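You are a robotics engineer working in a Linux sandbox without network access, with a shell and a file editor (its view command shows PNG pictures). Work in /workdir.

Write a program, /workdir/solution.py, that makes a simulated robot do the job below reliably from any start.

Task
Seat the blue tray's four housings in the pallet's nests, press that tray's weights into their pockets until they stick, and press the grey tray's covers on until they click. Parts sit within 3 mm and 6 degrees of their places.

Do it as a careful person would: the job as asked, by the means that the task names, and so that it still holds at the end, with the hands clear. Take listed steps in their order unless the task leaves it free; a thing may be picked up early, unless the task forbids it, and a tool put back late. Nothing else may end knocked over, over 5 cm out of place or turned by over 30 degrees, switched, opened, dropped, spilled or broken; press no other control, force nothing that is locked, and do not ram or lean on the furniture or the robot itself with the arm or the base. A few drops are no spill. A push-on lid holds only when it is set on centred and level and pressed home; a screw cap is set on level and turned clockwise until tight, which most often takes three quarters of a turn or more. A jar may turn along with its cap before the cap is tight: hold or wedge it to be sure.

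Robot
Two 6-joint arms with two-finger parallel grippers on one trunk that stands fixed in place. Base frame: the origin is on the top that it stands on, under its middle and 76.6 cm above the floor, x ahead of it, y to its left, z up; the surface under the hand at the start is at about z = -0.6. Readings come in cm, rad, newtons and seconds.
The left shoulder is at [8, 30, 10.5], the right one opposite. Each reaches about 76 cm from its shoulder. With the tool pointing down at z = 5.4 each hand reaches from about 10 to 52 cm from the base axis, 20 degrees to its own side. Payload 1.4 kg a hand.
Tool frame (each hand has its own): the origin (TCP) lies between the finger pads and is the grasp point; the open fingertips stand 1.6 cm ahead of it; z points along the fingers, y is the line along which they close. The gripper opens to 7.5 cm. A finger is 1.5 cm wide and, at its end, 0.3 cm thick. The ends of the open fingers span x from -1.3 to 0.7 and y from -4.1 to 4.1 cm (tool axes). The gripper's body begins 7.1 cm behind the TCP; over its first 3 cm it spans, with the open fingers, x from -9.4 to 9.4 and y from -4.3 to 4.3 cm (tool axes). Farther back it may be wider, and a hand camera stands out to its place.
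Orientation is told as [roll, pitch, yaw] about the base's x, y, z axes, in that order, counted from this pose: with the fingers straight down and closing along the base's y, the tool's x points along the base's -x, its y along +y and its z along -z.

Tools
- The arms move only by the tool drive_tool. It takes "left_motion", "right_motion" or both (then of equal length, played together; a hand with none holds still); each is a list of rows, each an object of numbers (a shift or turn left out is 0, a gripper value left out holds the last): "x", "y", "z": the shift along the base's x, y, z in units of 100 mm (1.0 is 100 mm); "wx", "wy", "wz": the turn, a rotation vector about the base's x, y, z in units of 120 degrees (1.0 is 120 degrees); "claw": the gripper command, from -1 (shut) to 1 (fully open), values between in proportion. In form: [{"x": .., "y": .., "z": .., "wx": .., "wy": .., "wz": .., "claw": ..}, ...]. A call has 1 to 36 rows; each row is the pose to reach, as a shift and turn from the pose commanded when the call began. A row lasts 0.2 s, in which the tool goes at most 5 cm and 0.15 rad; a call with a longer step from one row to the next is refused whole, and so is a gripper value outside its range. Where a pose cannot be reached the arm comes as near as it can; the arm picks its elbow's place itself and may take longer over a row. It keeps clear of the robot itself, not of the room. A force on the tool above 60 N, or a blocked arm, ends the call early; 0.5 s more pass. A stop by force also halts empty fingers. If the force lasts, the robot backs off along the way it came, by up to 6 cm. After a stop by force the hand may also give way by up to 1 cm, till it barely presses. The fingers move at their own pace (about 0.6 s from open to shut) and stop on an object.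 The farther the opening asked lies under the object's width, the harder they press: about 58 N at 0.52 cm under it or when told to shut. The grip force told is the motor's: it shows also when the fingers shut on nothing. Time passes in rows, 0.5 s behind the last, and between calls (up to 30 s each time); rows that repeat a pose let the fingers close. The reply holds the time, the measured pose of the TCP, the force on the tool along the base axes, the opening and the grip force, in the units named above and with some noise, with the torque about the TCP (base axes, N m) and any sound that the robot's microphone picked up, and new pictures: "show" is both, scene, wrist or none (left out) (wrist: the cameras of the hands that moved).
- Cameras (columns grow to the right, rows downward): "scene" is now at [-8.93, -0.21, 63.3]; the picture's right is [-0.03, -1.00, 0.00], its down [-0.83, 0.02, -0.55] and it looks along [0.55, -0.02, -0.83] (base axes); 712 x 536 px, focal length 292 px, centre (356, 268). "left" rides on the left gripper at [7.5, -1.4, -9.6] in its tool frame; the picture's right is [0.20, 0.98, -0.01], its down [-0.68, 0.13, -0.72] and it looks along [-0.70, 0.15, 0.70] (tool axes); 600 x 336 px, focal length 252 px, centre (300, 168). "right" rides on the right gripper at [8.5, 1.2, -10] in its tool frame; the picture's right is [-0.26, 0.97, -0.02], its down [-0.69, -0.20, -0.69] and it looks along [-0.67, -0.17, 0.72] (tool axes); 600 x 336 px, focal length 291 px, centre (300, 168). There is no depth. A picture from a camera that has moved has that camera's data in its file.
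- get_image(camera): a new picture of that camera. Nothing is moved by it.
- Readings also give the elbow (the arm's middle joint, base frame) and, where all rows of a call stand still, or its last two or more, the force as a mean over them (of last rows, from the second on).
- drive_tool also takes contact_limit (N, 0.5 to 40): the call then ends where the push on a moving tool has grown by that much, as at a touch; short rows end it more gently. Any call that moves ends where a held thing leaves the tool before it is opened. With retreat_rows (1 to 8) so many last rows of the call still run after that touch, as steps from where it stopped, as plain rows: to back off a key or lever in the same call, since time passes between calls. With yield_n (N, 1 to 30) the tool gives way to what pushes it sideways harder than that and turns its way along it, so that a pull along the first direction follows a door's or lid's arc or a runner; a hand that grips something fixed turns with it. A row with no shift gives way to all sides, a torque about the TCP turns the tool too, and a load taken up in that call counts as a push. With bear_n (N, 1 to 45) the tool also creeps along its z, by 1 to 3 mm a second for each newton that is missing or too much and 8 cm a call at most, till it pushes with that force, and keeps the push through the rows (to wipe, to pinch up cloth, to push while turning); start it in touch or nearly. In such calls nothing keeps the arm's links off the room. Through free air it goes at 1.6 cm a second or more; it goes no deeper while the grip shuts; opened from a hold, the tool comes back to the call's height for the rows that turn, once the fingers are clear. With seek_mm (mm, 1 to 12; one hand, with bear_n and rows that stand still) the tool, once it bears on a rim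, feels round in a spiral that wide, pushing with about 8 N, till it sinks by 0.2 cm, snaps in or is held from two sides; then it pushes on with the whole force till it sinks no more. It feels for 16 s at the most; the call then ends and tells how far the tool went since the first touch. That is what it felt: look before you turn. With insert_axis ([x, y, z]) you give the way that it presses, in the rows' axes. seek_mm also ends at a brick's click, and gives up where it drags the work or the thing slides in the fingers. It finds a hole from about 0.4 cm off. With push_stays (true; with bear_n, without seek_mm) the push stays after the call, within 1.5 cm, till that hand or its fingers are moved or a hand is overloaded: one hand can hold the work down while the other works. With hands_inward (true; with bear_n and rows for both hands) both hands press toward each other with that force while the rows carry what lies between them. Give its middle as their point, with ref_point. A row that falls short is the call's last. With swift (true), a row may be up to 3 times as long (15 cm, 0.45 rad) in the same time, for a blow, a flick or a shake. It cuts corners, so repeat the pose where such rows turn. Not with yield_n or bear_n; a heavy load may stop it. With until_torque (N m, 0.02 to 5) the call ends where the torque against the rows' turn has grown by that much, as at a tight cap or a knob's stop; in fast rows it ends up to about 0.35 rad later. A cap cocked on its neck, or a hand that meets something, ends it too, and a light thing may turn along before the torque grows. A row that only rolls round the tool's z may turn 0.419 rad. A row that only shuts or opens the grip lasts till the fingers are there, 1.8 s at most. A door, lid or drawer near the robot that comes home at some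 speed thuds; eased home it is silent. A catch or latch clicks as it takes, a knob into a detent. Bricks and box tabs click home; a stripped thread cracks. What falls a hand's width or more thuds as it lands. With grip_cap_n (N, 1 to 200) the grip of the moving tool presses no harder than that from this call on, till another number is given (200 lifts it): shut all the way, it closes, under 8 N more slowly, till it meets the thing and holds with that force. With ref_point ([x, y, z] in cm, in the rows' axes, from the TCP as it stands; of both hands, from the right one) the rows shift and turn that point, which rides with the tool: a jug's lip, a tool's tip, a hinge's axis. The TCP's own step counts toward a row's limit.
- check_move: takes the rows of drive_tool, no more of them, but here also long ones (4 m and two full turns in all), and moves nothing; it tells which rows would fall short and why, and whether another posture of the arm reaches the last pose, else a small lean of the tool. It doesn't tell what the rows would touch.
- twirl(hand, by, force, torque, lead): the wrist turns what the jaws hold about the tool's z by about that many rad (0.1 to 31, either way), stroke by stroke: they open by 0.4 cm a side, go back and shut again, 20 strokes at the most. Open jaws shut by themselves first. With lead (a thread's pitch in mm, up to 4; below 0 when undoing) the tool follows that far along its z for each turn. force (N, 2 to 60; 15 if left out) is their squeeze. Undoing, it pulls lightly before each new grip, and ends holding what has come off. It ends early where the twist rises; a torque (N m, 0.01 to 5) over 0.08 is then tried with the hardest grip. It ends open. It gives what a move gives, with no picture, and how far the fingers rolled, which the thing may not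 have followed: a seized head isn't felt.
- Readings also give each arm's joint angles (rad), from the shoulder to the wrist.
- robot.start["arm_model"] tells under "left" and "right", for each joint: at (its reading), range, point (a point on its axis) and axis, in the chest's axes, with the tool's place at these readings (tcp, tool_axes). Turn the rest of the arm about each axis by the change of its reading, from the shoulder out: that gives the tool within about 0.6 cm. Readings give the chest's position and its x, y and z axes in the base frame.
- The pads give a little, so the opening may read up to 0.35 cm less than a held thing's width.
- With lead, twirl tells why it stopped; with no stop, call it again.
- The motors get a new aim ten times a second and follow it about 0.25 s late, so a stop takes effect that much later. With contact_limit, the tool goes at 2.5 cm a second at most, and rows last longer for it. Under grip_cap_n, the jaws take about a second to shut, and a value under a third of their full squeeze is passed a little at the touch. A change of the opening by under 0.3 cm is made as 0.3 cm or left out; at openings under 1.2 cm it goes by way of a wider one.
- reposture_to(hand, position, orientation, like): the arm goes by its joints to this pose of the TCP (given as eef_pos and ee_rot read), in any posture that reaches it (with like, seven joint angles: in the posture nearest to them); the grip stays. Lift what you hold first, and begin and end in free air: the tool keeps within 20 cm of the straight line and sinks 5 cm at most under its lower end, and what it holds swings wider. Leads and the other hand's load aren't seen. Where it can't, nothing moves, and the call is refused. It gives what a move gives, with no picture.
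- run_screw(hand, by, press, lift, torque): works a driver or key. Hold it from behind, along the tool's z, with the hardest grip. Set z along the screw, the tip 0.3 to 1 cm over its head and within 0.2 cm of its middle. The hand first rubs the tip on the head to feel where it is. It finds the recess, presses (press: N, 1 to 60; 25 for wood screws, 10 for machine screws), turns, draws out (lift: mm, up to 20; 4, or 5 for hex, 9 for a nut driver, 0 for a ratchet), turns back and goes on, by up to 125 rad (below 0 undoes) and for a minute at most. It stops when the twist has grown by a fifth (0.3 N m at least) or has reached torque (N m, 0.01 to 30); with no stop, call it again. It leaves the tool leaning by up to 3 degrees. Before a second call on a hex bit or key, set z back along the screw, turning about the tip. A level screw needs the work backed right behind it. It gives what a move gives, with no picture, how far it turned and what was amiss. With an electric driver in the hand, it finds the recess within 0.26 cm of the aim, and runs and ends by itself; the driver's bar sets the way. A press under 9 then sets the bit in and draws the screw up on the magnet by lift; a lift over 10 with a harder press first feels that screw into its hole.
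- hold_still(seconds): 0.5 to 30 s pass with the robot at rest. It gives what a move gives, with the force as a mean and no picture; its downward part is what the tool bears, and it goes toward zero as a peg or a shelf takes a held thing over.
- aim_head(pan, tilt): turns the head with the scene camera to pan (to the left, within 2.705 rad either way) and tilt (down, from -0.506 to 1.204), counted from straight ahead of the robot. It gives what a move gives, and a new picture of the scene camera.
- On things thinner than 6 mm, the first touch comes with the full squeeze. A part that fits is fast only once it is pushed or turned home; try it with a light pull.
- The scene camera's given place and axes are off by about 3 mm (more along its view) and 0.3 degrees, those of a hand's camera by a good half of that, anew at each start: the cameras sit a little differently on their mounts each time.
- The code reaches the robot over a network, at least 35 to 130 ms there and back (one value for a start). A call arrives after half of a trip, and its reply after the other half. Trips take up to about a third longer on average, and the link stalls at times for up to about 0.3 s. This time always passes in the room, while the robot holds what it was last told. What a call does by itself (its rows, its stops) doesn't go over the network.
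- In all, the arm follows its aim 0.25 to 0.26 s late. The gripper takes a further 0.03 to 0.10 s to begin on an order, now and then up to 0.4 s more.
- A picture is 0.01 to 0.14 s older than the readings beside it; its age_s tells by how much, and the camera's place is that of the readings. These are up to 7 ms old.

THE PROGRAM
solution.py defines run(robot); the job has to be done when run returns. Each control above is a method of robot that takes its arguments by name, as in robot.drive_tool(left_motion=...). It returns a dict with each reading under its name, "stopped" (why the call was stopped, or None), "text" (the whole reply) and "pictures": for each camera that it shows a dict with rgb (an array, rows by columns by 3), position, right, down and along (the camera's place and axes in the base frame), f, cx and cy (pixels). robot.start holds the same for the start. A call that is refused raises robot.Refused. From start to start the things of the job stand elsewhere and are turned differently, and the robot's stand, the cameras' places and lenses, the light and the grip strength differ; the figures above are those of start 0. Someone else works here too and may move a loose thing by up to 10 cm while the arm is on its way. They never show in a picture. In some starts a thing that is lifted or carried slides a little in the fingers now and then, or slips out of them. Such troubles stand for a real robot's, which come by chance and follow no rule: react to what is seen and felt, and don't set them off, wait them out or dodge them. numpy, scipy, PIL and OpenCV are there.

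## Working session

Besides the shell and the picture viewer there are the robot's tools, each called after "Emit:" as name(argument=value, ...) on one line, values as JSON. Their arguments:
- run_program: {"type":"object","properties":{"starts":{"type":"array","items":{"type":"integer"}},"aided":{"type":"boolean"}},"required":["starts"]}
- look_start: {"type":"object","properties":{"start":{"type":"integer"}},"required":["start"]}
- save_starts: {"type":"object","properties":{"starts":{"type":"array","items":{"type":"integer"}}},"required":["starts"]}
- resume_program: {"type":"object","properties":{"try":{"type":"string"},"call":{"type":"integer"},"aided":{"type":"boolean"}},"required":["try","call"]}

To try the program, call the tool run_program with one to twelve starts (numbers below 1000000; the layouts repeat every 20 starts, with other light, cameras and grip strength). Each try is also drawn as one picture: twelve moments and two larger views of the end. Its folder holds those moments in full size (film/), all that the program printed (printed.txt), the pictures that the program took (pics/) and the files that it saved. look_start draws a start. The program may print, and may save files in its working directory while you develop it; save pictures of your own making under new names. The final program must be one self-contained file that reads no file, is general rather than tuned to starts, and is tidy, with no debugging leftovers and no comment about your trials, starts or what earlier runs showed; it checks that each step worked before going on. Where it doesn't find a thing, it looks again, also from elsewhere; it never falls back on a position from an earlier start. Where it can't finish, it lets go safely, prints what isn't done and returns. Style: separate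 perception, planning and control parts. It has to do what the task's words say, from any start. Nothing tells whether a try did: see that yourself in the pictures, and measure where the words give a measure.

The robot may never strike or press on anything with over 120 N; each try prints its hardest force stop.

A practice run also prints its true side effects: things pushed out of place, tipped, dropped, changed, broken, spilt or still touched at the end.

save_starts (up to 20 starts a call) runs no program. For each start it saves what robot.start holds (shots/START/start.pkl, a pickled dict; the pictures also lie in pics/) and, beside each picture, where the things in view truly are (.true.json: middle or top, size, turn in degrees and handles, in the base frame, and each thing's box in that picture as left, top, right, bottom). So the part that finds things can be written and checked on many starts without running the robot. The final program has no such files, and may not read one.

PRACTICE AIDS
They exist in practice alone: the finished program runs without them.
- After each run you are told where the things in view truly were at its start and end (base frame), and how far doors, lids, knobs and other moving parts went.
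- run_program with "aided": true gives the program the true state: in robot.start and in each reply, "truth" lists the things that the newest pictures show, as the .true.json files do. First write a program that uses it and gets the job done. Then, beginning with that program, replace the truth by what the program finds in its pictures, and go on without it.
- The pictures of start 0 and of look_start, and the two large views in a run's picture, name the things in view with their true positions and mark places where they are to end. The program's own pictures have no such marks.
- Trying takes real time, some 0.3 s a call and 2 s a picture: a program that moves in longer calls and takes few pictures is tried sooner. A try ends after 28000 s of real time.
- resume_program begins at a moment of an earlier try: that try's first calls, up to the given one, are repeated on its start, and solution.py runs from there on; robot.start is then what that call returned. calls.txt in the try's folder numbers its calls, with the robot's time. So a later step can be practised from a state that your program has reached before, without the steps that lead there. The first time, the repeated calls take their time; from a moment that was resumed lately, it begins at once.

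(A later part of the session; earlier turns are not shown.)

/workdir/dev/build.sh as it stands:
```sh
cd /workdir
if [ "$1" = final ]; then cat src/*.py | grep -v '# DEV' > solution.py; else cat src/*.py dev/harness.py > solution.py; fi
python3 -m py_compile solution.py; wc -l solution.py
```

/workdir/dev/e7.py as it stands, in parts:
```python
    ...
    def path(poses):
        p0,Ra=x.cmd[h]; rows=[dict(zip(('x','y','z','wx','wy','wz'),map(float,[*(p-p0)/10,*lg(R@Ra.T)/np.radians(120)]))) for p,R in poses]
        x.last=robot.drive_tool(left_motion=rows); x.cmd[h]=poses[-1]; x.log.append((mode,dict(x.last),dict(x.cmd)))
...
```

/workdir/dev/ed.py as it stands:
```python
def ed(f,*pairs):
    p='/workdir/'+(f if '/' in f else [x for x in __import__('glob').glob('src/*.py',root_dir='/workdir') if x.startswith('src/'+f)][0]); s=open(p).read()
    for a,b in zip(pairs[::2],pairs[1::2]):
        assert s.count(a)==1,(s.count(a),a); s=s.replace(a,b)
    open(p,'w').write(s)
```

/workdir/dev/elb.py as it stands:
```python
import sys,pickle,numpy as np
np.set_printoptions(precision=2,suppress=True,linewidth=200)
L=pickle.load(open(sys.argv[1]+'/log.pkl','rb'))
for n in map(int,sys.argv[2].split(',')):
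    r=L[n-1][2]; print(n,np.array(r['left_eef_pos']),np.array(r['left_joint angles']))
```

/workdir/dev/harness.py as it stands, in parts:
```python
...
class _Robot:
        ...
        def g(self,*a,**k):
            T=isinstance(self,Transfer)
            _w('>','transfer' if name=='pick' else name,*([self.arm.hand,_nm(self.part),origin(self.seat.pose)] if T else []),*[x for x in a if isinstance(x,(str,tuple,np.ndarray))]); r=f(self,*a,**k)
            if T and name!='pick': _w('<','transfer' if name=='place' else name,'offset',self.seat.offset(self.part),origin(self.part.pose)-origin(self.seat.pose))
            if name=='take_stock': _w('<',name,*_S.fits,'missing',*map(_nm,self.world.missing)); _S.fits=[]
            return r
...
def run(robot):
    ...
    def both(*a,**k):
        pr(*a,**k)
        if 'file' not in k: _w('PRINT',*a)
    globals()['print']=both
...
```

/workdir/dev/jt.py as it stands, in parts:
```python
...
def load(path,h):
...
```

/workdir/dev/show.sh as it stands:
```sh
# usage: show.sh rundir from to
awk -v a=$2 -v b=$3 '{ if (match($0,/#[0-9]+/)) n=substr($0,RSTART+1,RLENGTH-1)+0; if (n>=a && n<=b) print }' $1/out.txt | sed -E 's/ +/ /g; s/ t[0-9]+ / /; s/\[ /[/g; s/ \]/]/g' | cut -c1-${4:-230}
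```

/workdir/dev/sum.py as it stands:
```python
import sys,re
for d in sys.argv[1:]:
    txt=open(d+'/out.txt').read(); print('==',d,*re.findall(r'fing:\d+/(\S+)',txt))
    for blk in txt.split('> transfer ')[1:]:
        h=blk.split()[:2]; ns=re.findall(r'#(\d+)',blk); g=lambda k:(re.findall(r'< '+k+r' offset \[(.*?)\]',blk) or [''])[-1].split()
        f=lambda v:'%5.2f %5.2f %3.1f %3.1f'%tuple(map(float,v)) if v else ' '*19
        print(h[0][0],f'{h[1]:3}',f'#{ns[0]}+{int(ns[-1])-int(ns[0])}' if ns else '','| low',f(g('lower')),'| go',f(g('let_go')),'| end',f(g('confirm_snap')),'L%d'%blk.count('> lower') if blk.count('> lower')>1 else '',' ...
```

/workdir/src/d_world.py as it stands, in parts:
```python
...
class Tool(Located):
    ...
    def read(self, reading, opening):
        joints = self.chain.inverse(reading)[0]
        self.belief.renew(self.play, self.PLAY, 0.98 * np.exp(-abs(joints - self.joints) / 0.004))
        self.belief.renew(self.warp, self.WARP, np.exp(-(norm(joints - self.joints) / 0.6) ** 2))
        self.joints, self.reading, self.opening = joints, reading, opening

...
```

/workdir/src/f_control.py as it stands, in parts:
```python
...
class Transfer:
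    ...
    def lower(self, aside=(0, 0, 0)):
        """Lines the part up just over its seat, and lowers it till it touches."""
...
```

```bash
cd /workdir && export OMP_NUM_THREADS=1 && python3 - <<'E'
import sys; sys.path.insert(0,'dev')
from ed import ed
ed('dev/harness.py','        pr(*a,**k)\n',"        if 'file' in k or not str(a[0]).startswith('Setback'): pr(*a,**k)\n")
ed('dev/sum.py',"*re.findall(r'PRINT (.*)',blk)","*[x[:32] for x in re.findall(r'PRINT Setback: (?:the |a )?(.*)',blk)][:2]","'| low',f(g('lower')),'| go',f(g('let_go')),'| end',f(g('confirm_snap'))","*[f'|{k[:3]}{f(g(k))}' for k in('lower','let_go') if g(k) and (k=='let_go' or h[1][0]!='H')]")
E
python3 dev/sum.py runs/016_start{4,6,8} ; python3 dev/sum.py runs/016_start2 | head -14; tail -n 6 runs/016_start3/out.txt | cut -c1-420
```

```text
== runs/016_start4 0.90/2 0.93/3 0.92/2 0.91/1 0.97/1 0.95/1
l H1  #17+20 |let 0.05  0.01 0.1 0.1   
r H3  #38+24 |let 0.04  0.01 0.1 1.0   
l H4  #63+19 |let 0.01  0.00 0.1 0.9   
l H2  #83+20 |let 0.01  0.02 0.2 0.4   
l W6  #104+30 |low 0.07  0.26 0.0 0.2 |let 0.04  0.12 1.0 0.5  snap 
l W8  #135+28 |low 0.01  0.16 0.2 0.0 |let 0.08  0.10 0.9 0.3  snap 
l W7  #164+37 |low 0.09  0.25 0.1 0.2 |let 0.02  0.13 3.1 4.7  snap 
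l W7  #202+12   fingers missed a weight. 
r W7  #215+35 |low 0.02  0.08 0.3 0.4 |let 0.05  0.05 0.8 0.1  snap 
l W5  #251+17 |low 0.09  0.26 0.2 0.4 |let 0.08  0.05 1.2 0.2   
r W5  #269+27 |low 0.07  0.17 0.3 0.1 |let 0.06  0.08 0.9 0.4  snap 
r C12 #297+24 |low 0.11  0.05 0.4 0.2 |let 0.08  0.00 0.0 0.5  snap 
r C10 #322+29 |low 0.18  0.27 0.7 0.2 |let 0.03 -0.00 0.1 0.1  snap 
r C11 #352+22 |low 0.06  0.06 0.2 0.4 |let 0.04 -0.00 0.1 0.2  snap 
r C9  #375+25 |low 0.02  0.09 0.4 0.4 |let 0.03  0.00 0.1 0.0  snap 
== runs/016_start6 0.84/1 0.93/2 0.97/1 0.92/3 0.92/3 0.93/6
l H2  #17+18 |let 0.08  0.01 0.3 0.1   
l H4  #36+19 |let 0.01  0.01 0.2 0.1   
l H3  #56+19 |let 0.08 -0.01 0.1 1.4   
l H1  #76+22   seat for a housing isn't where i 
l H1  #99+23   seat for a housing isn't where i 
l H1  #123+24   seat for a housing isn't where i 
l H1  #148+23   seat for a housing isn't where i 
l H1  #172+23   seat for a housing isn't where i 
l H1  #196+12   housing slipped out of the finge STOP
r H1  #209+24 |let 0.04  0.01 0.2 0.3   
l W6  #234+28 |low 0.07  0.22 0.4 0.6 |let 0.03  0.11 0.0 0.1  snap 
l W5  #263+31 |low 0.04  0.18 0.5 0.6 |let 0.04  0.12 0.6 0.8  snap 
l W7  #295+36 |low 0.02  0.15 0.3 0.1 |let 0.05  0.09 0.4 0.5  snap 
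l W8  #332+19 |low 0.09  0.40 0.3 0.4 |let 0.29  0.33 5.0 1.0   
r W8  #352+33 |low 0.12  0.25 0.6 0.7 |let 0.08  0.05 0.7 0.7  snap 
r C10 #386+23 |low 0.08  0.10 0.4 0.5 |let 0.02  0.00 0.1 0.4  snap 
r C12 #410+24 |low 0.06  0.17 0.4 0.8 |let 0.06  0.00 0.0 0.5  snap 
r C9  #435+25 |low 0.04  0.05 0.2 0.3 |let 0.04 -0.00 0.1 0.2  snap 
r C11 #461+27 |low 0.01  0.05 0.4 1.1 |let 0.02 -0.00 0.1 0.6  snap 
== runs/016_start8 0.78/5 0.88/5 0.84/0 0.88/8 0.84/6 0.85/1
l H4  #17+19 |let 0.34  0.08 3.1 0.6   
l H4  #37+18 |let 0.02  0.01 0.1 0.7   
l H3  #56+19 |let 0.02  0.01 0.2 0.6   
l H1  #76+17 |let 0.01  0.00 0.1 0.9   
l H2  #94+18 |let 0.02  0.01 0.2 0.1   
l W6  #113+43 |low 0.07  0.26 0.1 0.1 |let 0.21  0.14 1.7 0.1  snap 
l W6  #157+10   fingers missed a weight. 
r W6  #168+10   fingers missed a weight. 
l W6  #179+11   fingers missed a weight. 
r W6  #191+9   fingers missed a weight. 
l W6  #201+10   fingers missed a weight. 
r W6  #212+13   fingers missed a weight. 
l W7  #226+35 |low 0.09  0.24 0.2 0.3 |let 0.17  0.24 2.3 0.4  snap 
l W7  #262+30 |low 0.02  0.15 0.3 0.2 |let 0.04  0.13 0.7 0.3  snap 
l W5  #293+32 |low 0.10  0.39 0.5 0.1 |let 0.20  0.22 2.3 1.2  snap 
l W5  #326+9   fingers missed a weight. 
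l W5  #336+9   fingers missed a weight. 
r W5  #346+13   fingers missed a weight. 
l W5  #360+33 |low 0.02  0.23 0.5 0.3 |let 0.05  0.17 1.4 0.8  snap 
l W8  #394+42 |low 0.13  0.25 0.4 0.2 |let 0.04  0.16 1.0 1.1  snap 
l C10 #437+84 |low 0.56  0.18 1.5 0.1 |let 0.59  0.23 1.4 0.5 L5 snap STOP
l C10 #522+70 |low 0.06  0.13 0.7 0.3 |let 0.06  0.01 0.1 0.1  snap 
r C9  #593+29 |low 0.11  0.14 0.7 0.1 |let 0.06  0.00 0.1 0.2  snap 
r C12 #623+29 |low 0.06  0.05 0.3 0.3 |let 0.09 -0.00 0.1 0.3  snap 
== runs/016_start2 0.83/1 0.93/3 0.90/4 0.93/5 0.89/1 0.97/2
l H4  #17+18 |let 0.07  0.00 0.3 1.8   
l H1  #36+19 |let 0.03  0.01 0.2 0.8   
l H2  #56+18 |let 0.07  0.01 0.1 1.4   
l H3  #75+23   seat for a housing isn't where i 
l H3  #99+18 |let 0.03  0.02 0.2 0.7   
l W6  #118+31 |low 0.16  0.36 0.6 0.4 |let 0.16  0.25 2.3 0.0  snap 
l W6  #150+32 |low 0.07  0.22 0.2 0.1 |let 0.06  0.13 1.1 0.2  snap 
l W7  #183+15   weight slipped out of the finger STOP
l W7  #199+3   weight isn't where it was seen. 
l W7  #203+3   weight isn't where it was seen. 
l W7  #207+3   weight isn't where it was seen. 
r W7  #211+3   weight isn't where it was seen. 
r W7  #215+30   fingers missed a weight. 
PRINT Giving up: the left arm didn't arrive (out of reach).
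> stand_down
  #5 t24 stand_down.park.travel l27 [19.03 52.81 14.91] e [0.01 0.24 0.36] F [ 0 -1 -1] o 7.5
> stand_down
PRINT Not done: 4 housing(s), 4 weight(s), 4 cover(s)
PRINT real 28 cpu 5
```

```bash
cd /workdir && sh dev/show.sh runs/016_start3 3 4 500; sh dev/show.sh runs/016_start8 113 162 170 | grep -v "settle.steer"; grep -h -i "stopped" runs/016_start{2,6,14}/out.txt | cut -c1-330
```

```text
 #3 LOOK
 #4 take_stock.park.travel l36 [16.92 58.28 14.47] e [7.6 -9.64 -1.08] F [2 1 -1] o 7.5 left hand out of reach, approached as far as the arm can: row 26 (row 26: joint 6 at its end (1 is at the shoulder); short by 0.3 cm and 0.087 rad)
PRINT Giving up: the left arm didn't arrive (out of reach).
> stand_down
 #113 g.pick.travel l17 [51.68 25.08 7.08] e [-0.19 -0.09 0.07] F [2 -1 2] o 5.28
 #114 LOOK W6:60/1.00/1 P0:114/0.89/1 W7:36/1.00/0
 W6 err [0.53 0.06 -0.2] yaw 0.2 tilt 0.6/0 W7 err [0.49 0.07 -0.2] yaw 0.7 tilt 0.4/0
 #117 LOOK W7:60/1.00/0 W6:60/0.98/1 P0:76/0.82/0
 W6 err [0.54 0.06 -0.2] yaw 0.1 tilt 0.6/0 W7 err [0.48 0.06 -0.2] yaw 0.6 tilt 0.4/0
 #122 g.pick.grip l3 [52.12 25.32 3.13] e [0.23 -0.03 0.01] F [-2 0 1] o 4.32
 #123 pick.rise.steer l3 [52.34 25.16 4.6] e [0.22 -0.16 -0.03] F [-5 2 -2] o 4.32
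 #124 LOOK W6:36/0.77/1 W7:54/0.94/2 P0:73/0.82/0
 W6 err [0.38 0.1 -0.21] yaw -0.7 tilt 1.3/1 inhand [0. -0.03 0.03 -1.23 -0.62 -0.78] W7 err [0.48 0.06 -0.2] yaw 0.6 tilt 0.4/0
> place left W6 [28.04 2.36 3.07]
 #125 place.bring.travel l15 [28.02 3.53 8.22] e [0.08 0.29 -0.34] F [1 -2 0] o 4.3
 #126 LOOK W6:35/1.00/1 H4:101/0.89/1 H3:92/0.96/1 P0:67/0.93/0 C10:69/0.94/1 C11:85/0.67/0
 H4 err [0.51 -0.23 -0.23] yaw 0.3 tilt 0.3/0 W6 err [0.3 -0.14 -0.11] yaw -0.1 tilt 0.7/1 inhand [-0. -0.05 0.05 -2.22 -0.41 -0.73]
> lower left W6 [28.01 2.37 3.07]
 #133 LOOK W6:36/1.00/6 H4:93/0.94/2 P0:60/0.87/0 H3:72/0.97/0 C10:70/0.94/0
 H4 err [0.51 -0.22 -0.23] yaw 0.2 tilt 0.3/0 W6 err [0.3 -0.2 -0.18] yaw 0.0 tilt 0.3/1 inhand [-0. -0.02 0.03 -1.93 -0.41 -0.66]
 #138 LOOK W6:35/1.00/1 H4:95/0.93/1 P0:62/0.92/0 H3:74/0.97/0 C10:68/0.96/0
 H4 err [0.5 -0.22 -0.22] yaw 0.2 tilt 0.2/0 W6 err [0.31 -0.13 -0.17] yaw -0.6 tilt 0.1/1 inhand [-0. -0.02 0.02 -1.75 -0.48 -0.61]
 #139 g.lower.steer l2 [27.96 3.34 5.28] e [-0.07 0.19 0.08] F [1 -4 0] o 4.3
 #140 g.lower.steer l2 [28.03 3.29 5.2] e [-0. 0.14 0.19] F [0 0 0] o 4.3
 #141 g.lower.steer l2 [28.11 3.23 5.] e [0.08 0.08 0.17] F [-3 4 -1] o 4.3
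 #142 g.lower.steer l2 [28.09 3.21 4.95] e [0.05 0.06 0.29] F [2 -4 7] o 4.3
< lower offset [0.07 0.26 0.13 0.11] [0.05 0.06 0.26]
> let_go left W6 [28. 2.38 3.08]
 #143 let_go.release.grip l3 [28.06 3.23 4.99] e [0.02 0.08 0.33] F [0 0 1] o 5.3
 #144 let_go.rise.steer l3 [28.17 3.15 6.19] e [0.1 -0.1 -0.3] F [1 -1 -3] o 5.3
 #145 LOOK H4:97/0.88/1 H3:78/1.00/1 P0:61/0.90/0 W6:55/0.89/4 C10:77/0.93/0 C11:63/0.57/0
 H4 err [0.51 -0.23 -0.21] yaw 0.1 tilt 0.3/0 W6 err [0.43 -0.21 -0.23] yaw -0.9 tilt 1.8/3
< let_go offset [0.21 0.14 1.71 0.05] [0.21 0.02 0.14]
 #146 place.press_in.steer l2 [27.73 3.53 6.19] e [-0.07 0.33 0.1] F [2 -4 1] o 0.0
 #149 place.press_in.steer l2 [27.8 3.19 5.25] e [-0.01 0.01 0.18] F [1 0 5] o 0.0
 #150 press_in.press_home.push l3 [27.72 3.45 4.83] e [-0.08 0.26 -0.42] F [1 -3 28] o 0.0
 #151 press_in.press_home.push l3 [27.67 3.54 4.49] e [-0.13 0.35 -0.76] F [0 -3 34] o 0.0
 #152 press_in.press_home.push l3 [27.64 3.56 4.34] e [-0.16 0.37 -0.91] F [-2 -2 44] o 0.0
 #153 press_in.press_home.push l3 [27.61 3.58 4.27] e [-0.19 0.39 -0.98] F [2 -9 57] o 0.0
 #154 press_in.press_home.push l4 [27.99 3.23 5.38] e [0.19 0.04 0.13] F [-1 2 -1] o 0.0
 #155 press_in.rise.steer l5 [28.02 3.29 8.3] e [0.01 0.03 -0.08] F [0 0 -2] o 0.0
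 #156 LOOK H4:107/0.89/1 H3:93/0.96/0 P0:67/0.85/0 C12:107/0.94/0 W6:60/1.00/0 C10:54/1.00/1
 H4 err [0.5 -0.21 -0.21] yaw 0.2 tilt 0.3/0 W6 err [0.43 -0.16 -0.16] yaw -0.3 tilt 3.3/3
> confirm_snap left W6 [28. 2.39 3.09]
< confirm_snap offset [0.23 0.2 3.32 0.48] [0.22 0.05 0.2]
< transfer offset [0.23 0.2 3.32 0.48] [0.22 0.05 0.2]
> transfer left W6 [28. 2.39 3.09]
 #157 g.pick.travel l16 [27.75 3.31 8.61] e [-0.2 0.07 -0.11] F [3 -3 1] o 3.1
 #158 LOOK H4:101/0.65/3 H1:120/0.95/3 C12:128/0.98/5 C10:84/0.96/1 P0:83/0.92/5 W6:57/0.98/6 H3:45/1.00/0 C9:62/0.95/0 H2:43/1.00/1
 H4 err [0.47 -0.19 -0.2] yaw 0.4 tilt 0.3/0 W6 err [0.45 -0.18 -0.16] yaw -0.4 tilt 3.1/3
 #161 LOOK H4:93/0.48/7 H1:90/1.00/0 C12:128/0.96/1 C10:76/0.97/0 P0:76/0.89/1 W6:56/1.00/1
 H4 err [0.47 -0.19 -0.2] yaw 0.4 tilt 0.3/0 W6 err [0.45 -0.18 -0.16] yaw -0.4 tilt 2.6/3
  #196 t256 place.bring.travel l14 [37.85  6.12  8.31] e [ 2.93  8.15 -0.53] F [-1  1 -1] o 0.0 stopped in row 10 (left hand): the held thing left the tool; the commanded pose is now the measured one
  #206 t294 place.bring.travel l15 [38.88 10.27  9.52] e [0.41 3.72 1.57] F [-2  1 -1] o 0.0 stopped in row 13 (left hand): the held thing left the tool; the commanded pose is now the measured one
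  #46 t79 place.bring.travel l15 [44.48 27.07 10.19] e [ 5.34 26.52  1.02] F [1 0 1] o 0.0 stopped in row 4 (left hand): the held thing left the tool; the commanded pose is now the measured one
```

```bash
cd /workdir && sh dev/show.sh runs/016_start8 162 167 170 | grep -v LOOK; grep "pick.grip" runs/016_start8/out.txt | awk '{printf "%s:%s ", $1, $NF}'; echo;  sh dev/show.sh runs/016_start4 186 212 150 | grep -v "settle.steer"; sh dev/show.sh runs/016_start6 84 90 170
```

```text
 #162 pick.settle.steer l3 [28.05 3.01 4.73] e [0.01 -0.13 0.] F [0 0 2] o 3.1
 #163 g.pick.grip l3 [28.14 3.01 4.72] e [0.1 -0.13 -0.01] F [-2 2 2] o 2.58
 #164 g.pick.grip l3 [28.11 3.03 4.63] e [0.07 -0.11 -0.1] F [-2 2 0] o 3.08
 #165 pick.rise.steer l3 [28.29 2.92 5.95] e [0.18 -0.13 -0.06] F [-2 2 -2] o 3.08
PRINT Setback: the fingers missed a weight.
> take_stock
 #166 take_stock.park.travel l23 [19.13 51.96 14.97] e [0.06 0.25 0.07] F [1 2 1] o 3.08
< take_stock missing
> transfer right W6 [27.98 2.48 3.14]
#23:0.36 #42:0.4 #61:0.34 #81:0.3 #99:0.34 #122:4.32 #163:2.58 #164:3.08 #174:2.58 #175:3.08 #186:2.6 #187:3.12 #196:2.62 #197:3.12 #207:2.64 #208:3.12 #221:2.64 #222:3.12 #236:2.1 #268:2.12 #299:2.1 #331:2.62 #332:3.12 #341:2.58 #342:3.08 #354:2.64 #355:3.12 #365:2.1 #403:2.12 #442:2.18 #546:N #604:N #630:N 
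 #186 g.lower.steer l2 [36.87 -3.09 4.36] e [0.01 0.11 0.02] F [2 -3 0] o 2.1
 #187 g.lower.steer l2 [36.82 -3.14 4.22] e [-0.05 0.06 0.05] F [4 -4 3] o 2.1
 #188 g.lower.steer l2 [36.87 -3.09 4.18] e [-0.02 0.1 0.18] F [3 -4 5] o 2.1
 #189 g.lower.steer l2 [36.82 -3.15 4.11] e [-0.08 0.03 0.28] F [1 0 6] o 2.1
< lower offset [0.09 0.25 0.07 0.18] [-0.09 0.02 0.25]
> let_go left W7 [37.16 -3.01 2.27]
 #190 let_go.release.grip l3 [36.99 -3.34 3.95] e [0.09 -0.16 0.12] F [-2 2 1] o 3.11
 #191 let_go.rise.steer l3 [37.07 -3.4 5.44] e [0.09 -0.08 -0.01] F [-2 2 1] o 3.11
 #192 LOOK H2:91/0.98/2 H3:79/0.94/1 W7:60/0.93/9
 H2 err [0.04 -0.29 -0.23] yaw 0.9 tilt 0.1/0 W7 err [0.06 -0.32 -0.25] yaw 1.2 tilt 3.0/4
< let_go offset [0.02 0.13 3.11 4.65] [0.01 -0.02 0.13]
 #193 place.press_in.steer l2 [36.42 -3.02 5.06] e [-0.21 0.16 -0.23] F [4 -4 0] o 0.0
 #195 place.press_in.steer l2 [36.57 -3.13 4.49] e [-0.15 0.05 0.19] F [3 -3 4] o 0.0
 #196 press_in.press_home.push l5 [36.4 -2.92 3.68] e [-0.17 0.21 -0.81] F [1 1 27] o 0.0
 #197 press_in.press_home.push l3 [36.32 -2.87 3.23] e [-0.25 0.26 -1.26] F [-1 3 36] o 0.0
 #198 press_in.press_home.push l3 [36.22 -2.87 3.02] e [-0.35 0.26 -1.47] F [4 0 51] o 0.0
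 #199 press_in.press_home.push l6 [36.57 -3.25 4.58] e [0. -0.12 0.09] F [-4 4 -1] o 0.0
 #200 press_in.rise.steer l5 [36.64 -3.29 7.66] e [0.08 -0.09 0.08] F [-5 4 -1] o 0.0
 #201 LOOK H2:101/0.99/1 H3:88/0.97/1 W7:51/1.00/0 W5:48/0.92/3
 H2 err [-0. -0.26 -0.22] yaw 1.1 tilt 0.1/0 W7 err [0.04 -0.3 -0.23] yaw 0.1 tilt 3.2/4
> confirm_snap left W7 [37.1 -2.96 2.28]
< confirm_snap offset [0.04 0.14 3.39 4.92] [0.03 -0.03 0.14]
< transfer offset [0.04 0.14 3.39 4.92] [0.03 -0.03 0.14]
> transfer left W7 [37.1 -2.96 2.28]
 #202 g.pick.travel l4 [36.47 -3.12 7.59] e [-0.17 0.05 -0.28] F [4 -4 1] o 3.11
 #203 LOOK H2:100/0.97/0 H3:98/0.98/0 W7:60/1.00/0 W5:38/1.00/1
 H2 err [-0.02 -0.24 -0.22] yaw 1.2 tilt 0.1/0 W7 err [0.02 -0.29 -0.2] yaw 0.2 tilt 3.2/4
 #205 LOOK H2:91/1.00/0 H3:95/0.97/1 W7:60/1.00/0 P0:42/0.83/2
 H2 err [-0.03 -0.23 -0.21] yaw 1.1 tilt 0.1/0 W7 err [-0.02 -0.29 -0.17] yaw 0.1 tilt 3.1/4
 #210 g.pick.grip l3 [36.59 -3.14 4.06] e [-0.04 0.01 -0.07] F [4 -4 2] o 2.62
 #211 g.pick.grip l3 [36.6 -3.16 4.06] e [-0.03 -0.01 -0.07] F [3 -3 1] o 3.11
 #212 pick.rise.steer l3 [36.64 -3.18 5.19] e [0.04 -0.04 -0.25] F [0 0 -2] o 3.11
PRINT Setback: the fingers missed a weight.
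> take_stock
 #84 place.bring.travel l14 [38.38 6.85 7.71] e [-0.1 0.16 -0.21] F [4 -2 -1] o 0.29
 #85 LOOK H1:68/0.94/3 W7:60/0.80/0 W6:54/1.00/0 W5:60/0.97/0
 H1 err [-0.3 -0.38 0.07] yaw -0.0 tilt 0.9/0 inhand [-0.12 0.25 -0.18 4.19 -0.21 1.17]
PRINT Setback: the seat for a housing isn't where it was.
> take_stock
 #86 take_stock.park.travel l22 [19.39 52.45 14.82] e [0.04 -0.04 0.] F [1 2 1] o 0.29
 #87 LOOK P0:313/0.95/0 C10:128/0.95/0 C9:128/0.91/0 C11:128/0.94/0 C12:128/0.85/0 H3:73/0.74/1 H2:73/0.95/1 H1:80/0.42/4 H4:76/0.92/0 W8:60/0.82/0 W6:60/1.00/0 W7:60/0.8
< take_stock missing
 #88 assemble.put_down.travel l12 [27.81 34.89 6.66] e [-0.15 0.11 -0.01] F [2 1 1] o 0.29
 #89 put_down.set_down.steer l2 [27.8 34.91 6.34] e [-0.01 0.02 0.08] F [0 0 0] o 0.29
 #90 put_down.set_down.steer l2 [27.87 34.91 5.98] e [0.06 0.02 0.12] F [0 0 1] o 0.29
```

```bash
cd /workdir && sh dev/show.sh runs/016_start2 195 202 250; cat dev/ov.py; python3 dev/ov.py runs/016_start2 198,200
```

```text
 #195 LOOK W7:26/0.69/0 W5:60/1.00/1 W8:60/1.00/0
 W5 err [0.02 0.25 -0.29] yaw 0.7 tilt 0.4/0 W7 err [0.03 0.11 -0.19] yaw 0.9 tilt 1.3/0 inhand [0. -0.02 0.03 0.51 0.57 0.1]
> place left W7 [35.5 -1.9 2.97]
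 #196 place.bring.travel l14 [37.85 6.12 8.31] e [2.93 8.15 -0.53] F [-1 1 -1] o 0.0 stopped in row 10 (left hand): the held thing left the tool; the commanded pose is now the measured one
PRINT Setback: a weight slipped out of the fingers.
> take_stock
 #197 take_stock.park.travel l22 [19.72 52.86 14.89] e [-0.09 0.02 -0.23] F [2 3 2] o 0.0
 #198 LOOK P0:176/0.92/0 C11:128/0.96/0 C12:128/0.98/0 C10:128/0.92/0 C9:128/0.93/0 H4:72/0.96/0 H2:72/0.96/2 H1:77/0.88/0 H3:76/0.96/1 W6:60/1.00/0 W5:60/1.00/0 W8:60/1.00/0
< take_stock W7:60/0.75/2 W7:60/0.75/1 W7:26/0.77/0 missing
> transfer left W7 [23.5 9.13 3.03]
 #199 g.pick.travel l25 [38.87 3.22 10.66] e [0.15 0.08 0.2] F [-4 3 -2] o 7.49
 #200 LOOK H1:101/0.81/1 P0:76/0.84/3 H4:79/1.00/9 H3:47/0.98/1 C9:109/0.81/0 C10:84/0.95/0 W6:60/1.00/1 W7:26/0.50/1 W7~:26/0.38/2
 W7 err [-4.04 -8.36 0.34] yaw 14.3 tilt 2.0/21
PRINT Setback: a weight isn't where it was seen.
> take_stock
 #201 take_stock.park.travel l26 [19.91 52.86 14.98] e [0.15 0.07 -0.09] F [1 3 1] o 7.49
 #202 LOOK P0:171/0.91/0 C11:128/0.96/0 C12:128/0.98/0 C10:128/0.92/0 C9:128/0.92/0 H4:72/0.92/1 H2:72/0.97/1 H1:77/0.88/0 H3:76/0.96/1 W6:60/1.00/0 W5:60/1.00/0 W8:60/1.00/0
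< take_stock W7:60/0.78/0 W7:60/0.63/0 W7:24/0.75/1 missing
> transfer left W7 [23.53 9.15 3.03]
import sys,cv2,numpy as np
d=sys.argv[1]; ns=list(map(int,sys.argv[2].split(','))); x0,y0,x1,y1=map(int,(sys.argv[3] if len(sys.argv)>3 else '0,0,1200,672').split(',')); k=float(sys.argv[4]) if len(sys.argv)>4 else 1
ims=[cv2.resize(cv2.imread(f'{d}/ov/{n:04d}.jpg')[y0:y1,x0:x1],None,fx=k,fy=k,interpolation=cv2.INTER_CUBIC if k>1 else cv2.INTER_AREA) for n in ns]
for i,n in zip(ims,ns): cv2.putText(i,str(n),(4,i.shape[0]-6),0,.6,(0,255,255),2)
c=max(1,min(len(ims),1600//ims[0].shape[1]))
while len(ims)%c: ims.append(ims[0]*0)
cv2.imwrite('/workdir/v/a.png',np.vstack([np.hstack(ims[i:i+c]) for i in range(0,len(ims),c)]))
```

```bash
cd /workdir && python3 - <<'E'
import cv2,numpy as np
a=cv2.imread('runs/016_start2/ov/0198.jpg'); print(a.shape); a=cv2.resize(a[330:730,330:930],None,fx=1.25,fy=1.25)
b=cv2.resize(cv2.imread('runs/016_start6/ov/0085.jpg'),(750,420)); b=np.pad(b,((0,80),(0,0),(0,0)))
cv2.imwrite('v/a.png',np.hstack([a,b]))
E
```

```text
(1072, 1424, 3)
```

View /workdir/v/a.png

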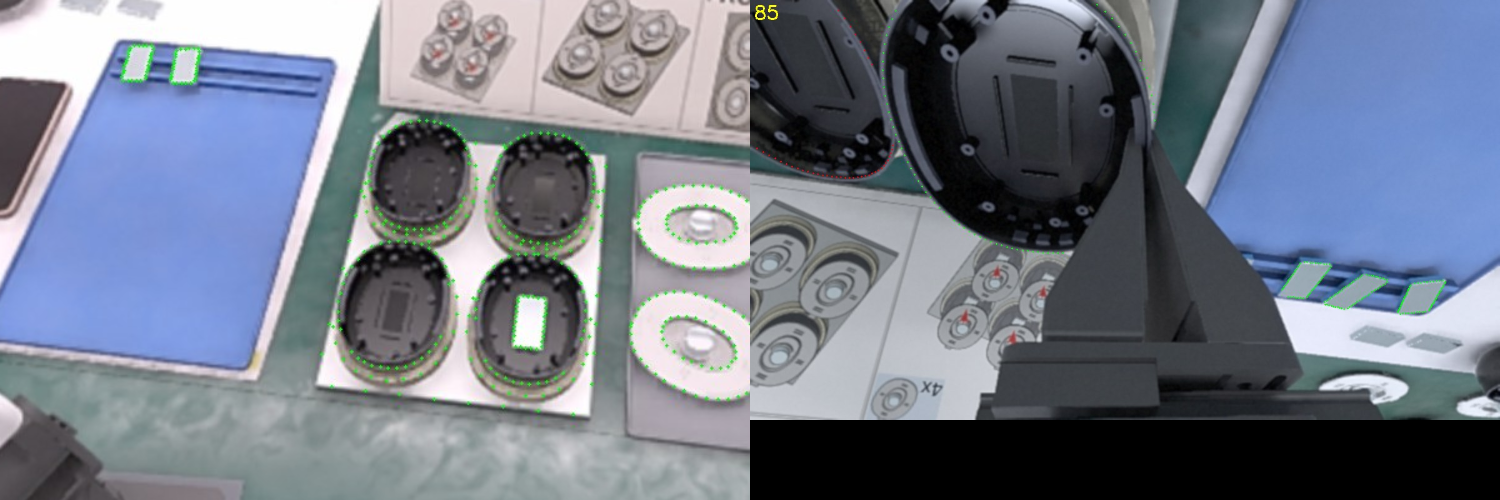

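```bash
cd /workdir && n=$(grep -B4 "fingers missed" runs/016_start14/out.txt | grep -o "#[0-9]*" | head -1 | tr -d '#'); sh dev/show.sh runs/016_start14 $((n-9)) $((n+5)) 170; sh dev/show.sh runs/016_start8 437 475 150 | grep -v "settle.steer\|^ H. err"; grep -i stopped runs/016_start8/out.txt | cut -c1-250
```

```text
 #133 LOOK H3:105/0.70/7 P0:114/0.90/8 H1:72/1.00/0 H4:96/0.94/1 H2:52/0.63/1
 H3 err [-0.12 -0.15 -0.18] yaw -1.4 tilt 0.5/0
< let_go offset [0.1 0.01 0.35 0.71] [-0.09 -0.01 0.01]
< transfer offset [0.1 0.01 0.35 0.71] [-0.09 -0.01 0.01]
> transfer left W6 [26.47 -0.61 2.94]
 #134 g.pick.travel l19 [53.38 20.51 8.11] e [0.02 -0.2 0.18] F [-1 0 1] o 5.3
 #135 LOOK W6:60/1.00/8 W7:34/1.00/0 P0:92/0.82/2
 W6 err [0.12 -0. -0.11] yaw 0.0 tilt 0.3/0
 #136 pick.settle.steer l5 [53.59 21.16 5.02] e [-0.2 -0.03 0.04] F [-2 0 2] o 5.26
 #137 LOOK W7:60/1.00/3 W6:60/0.97/1
 W6 err [0.12 0. -0.11] yaw 0.1 tilt 0.3/0
 #138 pick.settle.steer l3 [53.21 21.31 4.22] e [-0.57 0.13 0.33] F [-3 1 8] o 5.26
 #139 pick.settle.steer l2 [53.24 21.35 4.11] e [-0.5 0.19 0.21] F [-9 4 9] o 5.23
 #140 pick.settle.steer l2 [53.22 21.28 4.08] e [-0.52 0.15 0.17] F [-8 4 10] o 5.23
 #141 pick.settle.steer l2 [53.21 21.23 4.07] e [-0.52 0.12 0.16] F [-9 4 11] o 5.23
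 #142 pick.settle.steer l2 [53.16 21.19 4.07] e [-0.57 0.09 0.16] F [-2 3 14] o 5.23
 #143 g.pick.grip l3 [54.74 20.8 4.07] e [1.01 -0.3 0.16] F [-2 1 5] o 0.39 the left forearm leant on something, up to 5 N
 #144 g.pick.grip l3 [53.42 21.38 3.9] e [-0.31 0.28 -0.01] F [-4 4 6] o 5.3 the left forearm leant on something, up to 6 N
 #145 pick.rise.steer l4 [53.5 21.42 5.13] e [0.08 0.03 -0.15] F [-3 0 -2] o 5.34
PRINT Setback: the fingers missed a weight.
> take_stock
 #146 take_stock.park.travel l33 [17.8 55.06 14.65] e [-0.06 0.03 -0.17] F [2 3 1] o 5.34
 #147 LOOK P0:181/0.86/1 C9:128/0.95/0 C11:128/0.94/0 C12:128/0.90/0 C10:128/0.95/0 H1:74/0.78/1 H3:73/0.85/0 H4:77/0.62/0 H2:77/0.52/0 W6:60/0.33/0 W7:60/0.83/0 W5:60/0.
 #437 g.pick.travel l12 [26.03 -10.05 7.45] e [0.08 0.28 0.14] F [0 0 0] o 3.2
 #438 LOOK C10:115/1.00/1 C9:110/0.96/1 C11:64/1.00/0 P0:91/0.98/1 C12:75/0.97/0 H4:68/0.97/1 W6:42/1.00/1 W5:39/0.85/1 W7:34/1.00/1
 C10 err [0.59 -0.17 -0.12] yaw 0.1 tilt 0.1/0
 #440 LOOK C10:104/1.00/1 C11:67/1.00/0 C9:90/0.96/0 C12:65/0.95/0 P0:75/0.88/0 W6:32/1.00/0
 C10 err [0.58 -0.18 -0.12] yaw 0.1 tilt 0.1/0
 #442 g.pick.grip l3 [26. -10.25 3.16] e [0.06 -0.03 -0.01] F [-2 3 1] o 2.18
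 #443 pick.rise.steer l3 [26.17 -10.2 4.43] e [0.17 0.02 -0.23] F [0 1 -2] o 2.18
 #444 LOOK C10:94/1.00/0 C11:65/1.00/2 C9:85/0.95/0 C12:75/0.92/0 P0:60/0.95/0 W6:39/1.00/0
 C10 err [0.55 -0.25 -0.02] yaw 0.8 tilt 0.3/0 inhand [-0.03 -0.02 0.03 -0.29 0.04 0.72]
> place left C10 [40.85 12.23 4.96]
 #445 place.bring.travel l14 [40.4 12.85 10.65] e [-0.1 0.04 -0.15] F [4 -2 1] o 2.18
 #446 LOOK C10:94/0.86/0 H3:74/0.92/0 H2:45/0.78/12 W7:45/1.00/4
> lower left C10 [40.79 12.2 4.97] (0, 0, 0)
 #449 LOOK C10:95/0.87/1 H3:77/0.89/1 W7:59/1.00/1
 #450 g.lower.steer l2 [40.28 12.41 7.63] e [-0.02 0.04 0.04] F [4 -2 1] o 2.18
 #451 g.lower.steer l2 [40.28 12.37 7.49] e [-0.02 -0.01 0.07] F [4 -1 0] o 2.18
 #452 g.lower.steer l2 [40.31 12.38 7.33] e [0.01 -0.01 0.09] F [3 0 2] o 2.18
 #453 g.lower.steer l2 [40.16 12.43 7.22] e [-0.14 0.04 0.15] F [3 0 4] o 2.18
 #454 g.lower.steer l2 [40.11 12.41 7.14] e [-0.19 0.01 0.24] F [0 0 5] o 2.18
 #455 g.lower.steer l2 [40.15 12.41 7.09] e [-0.16 0.01 0.36] F [-2 1 7] o 2.18
< lower offset [0.17 0.29 0.58 0.16] [-0.17 0. 0.29]
 #456 click_on.press_home.push l4 [40.02 12.55 6.51] e [-0.13 0.14 -0.58] F [5 -1 31] o 2.18
 #457 click_on.press_home.push l3 [39.95 12.6 6.16] e [-0.2 0.19 -0.93] F [7 -1 39] o 2.18
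 #458 click_on.press_home.push l3 [39.93 12.61 5.98] e [-0.22 0.2 -1.11] F [3 1 48] o 2.18
 #459 click_on.press_home.push l3 [40.04 12.47 6.84] e [-0.11 0.06 -0.25] F [2 1 18] o 2.18 stops so far: 1, the hardest at 60 N stopped in row 3 (lef
 #460 click_on.press_home.push l4 [40.04 12.45 6.9] e [-0.11 0.04 -0.19] F [5 0 16] o 2.18 stops so far: 1, the hardest at 60 N
> lower left C10 [40.79 12.19 4.97] (0, 0, 0)
 #461 LOOK C10:95/0.92/2 H3:72/0.92/2 W7:60/1.00/1 P0:42/0.93/3
 #462 LOOK C10:96/0.92/0 H3:72/0.90/0 W7:60/1.00/0 P0:41/0.90/1
 #463 LOOK C10:96/0.92/0 H3:72/0.92/0 W7:60/1.00/0 P0:41/0.90/1
 #464 LOOK C10:96/0.92/0 H3:72/0.90/0 W7:60/1.00/0 P0:41/0.95/1
 #465 g.lower.steer l2 [39.79 12.54 6.94] e [-0.48 0.13 -0.41] F [3 -1 10] o 2.18 stops so far: 1, the hardest at 60 N
 #466 g.lower.steer l2 [39.86 12.54 6.99] e [-0.44 0.11 -0.3] F [-2 2 2] o 2.18 stops so far: 1, the hardest at 60 N
 #467 g.lower.steer l2 [39.94 12.5 6.98] e [-0.36 0.07 -0.14] F [0 0 2] o 2.18 stops so far: 1, the hardest at 60 N
 #468 g.lower.steer l2 [39.93 12.5 6.97] e [-0.37 0.07 0.02] F [1 0 6] o 2.18 stops so far: 1, the hardest at 60 N
 #469 g.lower.steer l2 [39.91 12.46 6.92] e [-0.4 0.04 0.14] F [4 0 11] o 2.18 stops so far: 1, the hardest at 60 N
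 #470 g.lower.steer l2 [39.88 12.46 6.87] e [-0.43 0.04 0.26] F [3 0 15] o 2.18 stops so far: 1, the hardest at 60 N
< lower offset [0.47 0.17 1.54 0.19] [-0.47 0.04 0.17]
 #471 click_on.press_home.push l4 [39.7 12.54 6.61] e [-0.18 0.08 -0.26] F [2 2 25] o 2.18 stops so far: 1, the hardest at 60 N
 #472 click_on.press_home.push l3 [39.63 12.59 6.15] e [-0.25 0.13 -0.72] F [3 1 31] o 2.18 stops so far: 1, the hardest at 60 N
 #473 click_on.press_home.push l3 [39.55 12.6 5.99] e [-0.33 0.14 -0.88] F [7 0 47] o 2.18 stops so far: 1, the hardest at 60 N
 #474 click_on.press_home.push l3 [39.56 12.58 5.92] e [-0.32 0.12 -0.95] F [1 4 50] o 2.18 stops so far: 1, the hardest at 60 N
 #475 click_on.press_home.push l4 [39.76 12.5 6.79] e [-0.12 0.04 -0.08] F [0 1 16] o 2.18 stops so far: 1, the hardest at 60 N
> lower left C10 [40.8 12.19 4.97] (0.13, 0, 0)
  #459 t626 click_on.press_home.push l3 [40.04 12.47  6.84] e [-0.11  0.06 -0.25] F [ 2  1 18] o 2.18 stops so far: 1, the hardest at 60 N stopped in row 3 (left hand): the force on the tool passed its limit at 60 N (the readings are from after the s
```

```bash
cd /workdir && grep -h -i "stopped" runs/016_start8/out.txt | cut -c200-600; grep -h "leant" runs/01[56]_start*/out.txt | cut -c1-60,95-200 | head; python3 dev/ov.py runs/016_start14 135,137 0,0,1200,672 .6; python3 dev/elb.py runs/016_start14 139,144
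```

```text
ts limit at 60 N (the readings are from after the stop); the commanded pose is now the measured one
  #143 t208 g.pick.grip l3 [54.74 20.8   4.07] e [ 1.01 -0.3eft forearm leant on something, up to 5 N
  #144 t210 g.pick.grip l3 [53.42 21.38  3.9 ] e [-0.31  0.2ft forearm leant on something, up to 6 N
139 [53.21 21.31  4.22] [ 0.28  0.74  0.    1.16  1.17  1.59 -1.8 ]
144 [54.74 20.8   4.07] [ 0.28  0.75  0.    1.16  1.1   1.6  -1.8 ]
```

View /workdir/v/a.png

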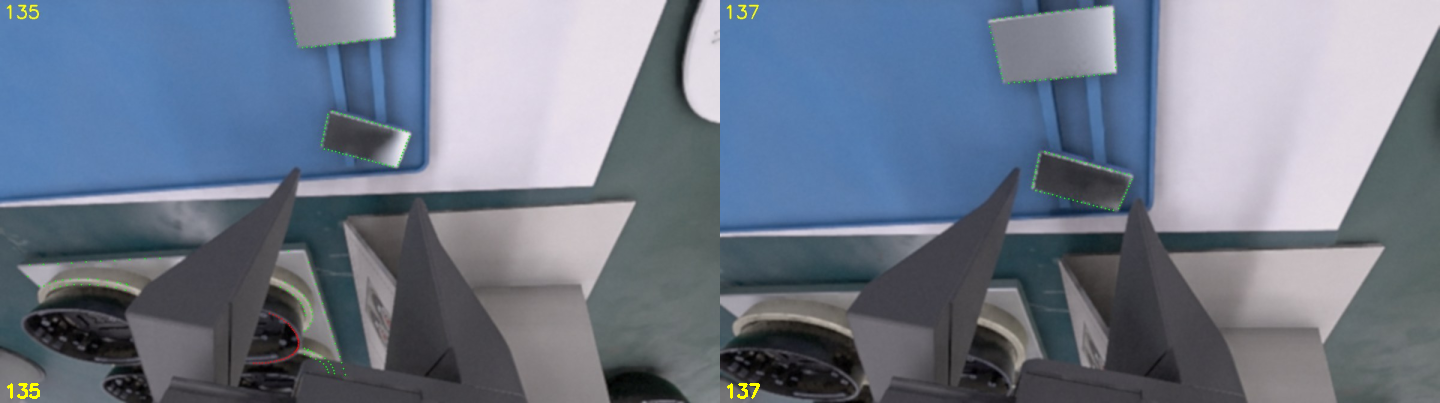

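```bash
cd /workdir && export OMP_NUM_THREADS=1 && ls runs/016_start14/film runs/016_start4/film | tr '\n' ' '; python3 - <<'E'
import cv2,numpy as np,glob,pickle
for d in sorted(glob.glob('runs/01[56]_start*')):
    L=pickle.load(open(d+'/log.pkl','rb')); T={}
    for nm,kw,r in L:
        for x in (r.get('truth') or []) if isinstance(r,dict) else []: T.setdefault(x['name'],x)
    if 'leaflet' in T:
        l,p=T['leaflet'],T['nest pallet']; a=np.radians(l['yaw']+90); R=np.array([[np.cos(a),np.sin(a),0],[-np.sin(a),np.cos(a),0],[0,0,1]])
        print(d,l['size'],l['yaw']-p['yaw'],l['tilt'],l['foot_top_z'],(R@(np.array(l['centre'])-p['centre'])).round(1))
a=cv2.resize(cv2.imread(glob.glob('shots/3/pics/*scene.png')[0])[40:220,270:480],None,fx=3,fy=3,interpolation=cv2.INTER_CUBIC)
f=sorted(glob.glob('runs/016_start4/film/*')); ims=[cv2.imread(f[i]) for i in (3,5)]; print(ims[0].shape)
b=[cv2.resize(i[120:300,290:460],None,fx=3,fy=3,interpolation=cv2.INTER_CUBIC) for i in ims]
cv2.imwrite('v/a.png',(255*(np.hstack([a]+b)/255)**.7).astype(np.uint8))
E
```

```text
runs/016_start14/film: 00_0s.png 01_50s.png 02_95s.png 03_154s.png 04_227s.png 05_255s.png 06_284s.png 07_298s.png 08_312s.png 09_327s.png 10_349s.png 11_364s.png  runs/016_start4/film: 00_0s.png 01_23s.png 02_52s.png 03_91s.png 04_119s.png 05_147s.png 06_186s.png 07_230s.png 08_286s.png 09_394s.png 10_487s.png 11_546s.png runs/015_start0 [42.0, 19.3, 26.5] -4.0 0 [-0.6, 25.9] [ 25.8 -10.   12. ]
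runs/015_start10 [42.0, 19.3, 26.5] 0.0 0 [-0.6, 25.9] [24.6 -9.5 12. ]
runs/015_start14 [42.0, 19.3, 26.5] 0.0 0 [-0.2, 26.3] [25.1 -8.5 12. ]
runs/015_start7 [42.0, 19.3, 26.5] -2.0 0 [-0.4, 26.1] [ 24.3 -10.9  12. ]
runs/016_start14 [42.0, 19.3, 26.5] 0.0 0 [-0.2, 26.3] [25.1 -8.5 12. ]
runs/016_start2 [42.0, 19.3, 26.5] -1.0 0 [-0.1, 26.5] [25.8 -9.9 12. ]
runs/016_start3 [42.0, 19.3, 26.5] -2.0 0 [-0.3, 26.3] [24.9 -8.8 12. ]
runs/016_start4 [42.0, 19.3, 26.5] 1.0 0 [-0.8, 25.7] [24.1 -8.6 12. ]
runs/016_start6 [42.0, 19.3, 26.5] -2.0 0 [-0.8, 25.7] [ 26.4 -10.1  12. ]
runs/016_start8 [42.0, 19.3, 26.5] 0.0 0 [0.0, 26.5] [ 24.5 -10.   11.9]
(400, 640, 3)
```

View /workdir/v/a.png

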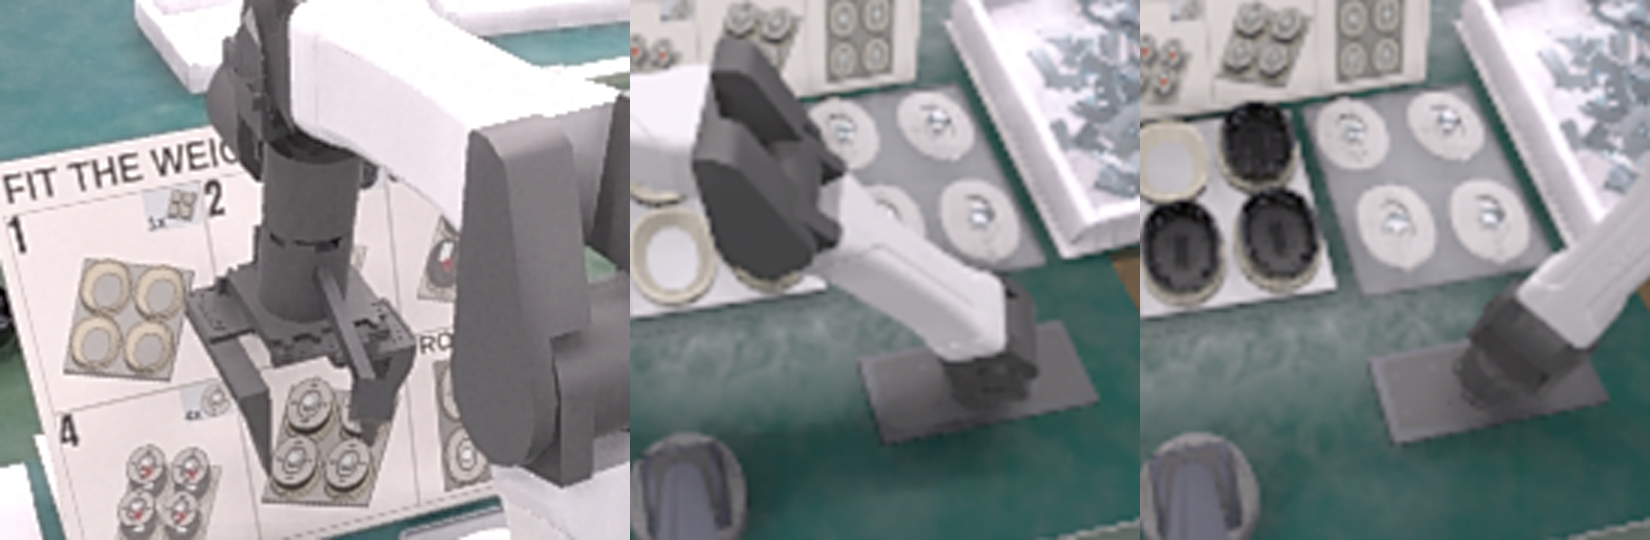

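```bash
cd /workdir && sh dev/show.sh runs/016_start8 446 461 250 | grep "^ H. err" | sed -E 's/W[0-9] err[^C]*//'; cat > dev/rel.py <<'E'
# perception error of the held part against its seat's housing, at the last look before lowering
import sys,re,numpy as np
np.set_printoptions(precision=2,suppress=True,linewidth=200)
A={'W':[],'C':[]}
for d in sys.argv[1:]:
    for blk in open(d+'/out.txt').read().split('> transfer ')[1:]:
        h,p=blk.split()[:2]
        if p[0] in 'WC' and 'lower.steer' in blk:
            l=[x for x in blk[:blk.index('g.lower.steer')].split('\n') if ' err ' in x][-1]; f=lambda k:[np.array(x.split(),float) for x in re.findall(k+r' err \[(.*?)\]',l)]
            if f(r'H\d') and f(p): A[p[0]].append(np.r_[f(p)[0]-f(r'H\d')[0],h=='left'])
for k,v in A.items():
    v=np.array(v); v=v[abs(v[:,:3]).max(1)<1]
    for h in(0,1): u=v[v[:,3]==h,:3]; print(k,'rl'[h],len(u),'mean',u.mean(0),'sd',u.std(0),'worst',np.sort(np.hypot(u[:,0],u[:,1]))[-4:])
E
python3 dev/rel.py runs/016_start{4,6,8}
```

```text
 H2 err [0.48 0. -0.08] yaw -0.5 tilt 0.2/0 C10 err [0.66 0.11 0.01] yaw -0.2 tilt 0.8/1 inhand [-0.04 -0.03 0.04 -0.28 -0.02 0.64]
 H2 err [0.49 -0. -0.08] yaw -0.5 tilt 0.2/0 C10 err [0.63 0. -0.09] yaw 0.4 tilt 0.5/0 inhand [-0.04 -0.04 0.03 -0.31 0.05 0.57]
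 H2 err [0.48 -0.01 -0.08] yaw -0.6 tilt 0.2/0 C10 err [0.65 0.03 -0.14] yaw -0.5 tilt 3.3/3 inhand [-0.04 -0.03 0. -0.27 2.12 0.41]
W r 3 mean [0.02 0.02 0.05] sd [0.06 0.04 0.05] worst [0.03 0.04 0.12]
W l 13 mean [-0.06  0.02  0.06] sd [0.1  0.05 0.07] worst [0.15 0.16 0.2  0.21]
C r 10 mean [ 0.01 -0.01 -0.02] sd [0.09 0.05 0.03] worst [0.12 0.13 0.14 0.15]
C l 2 mean [0.18 0.04 0.03] sd [0.04 0.04 0.04] worst [0.14 0.23]
```

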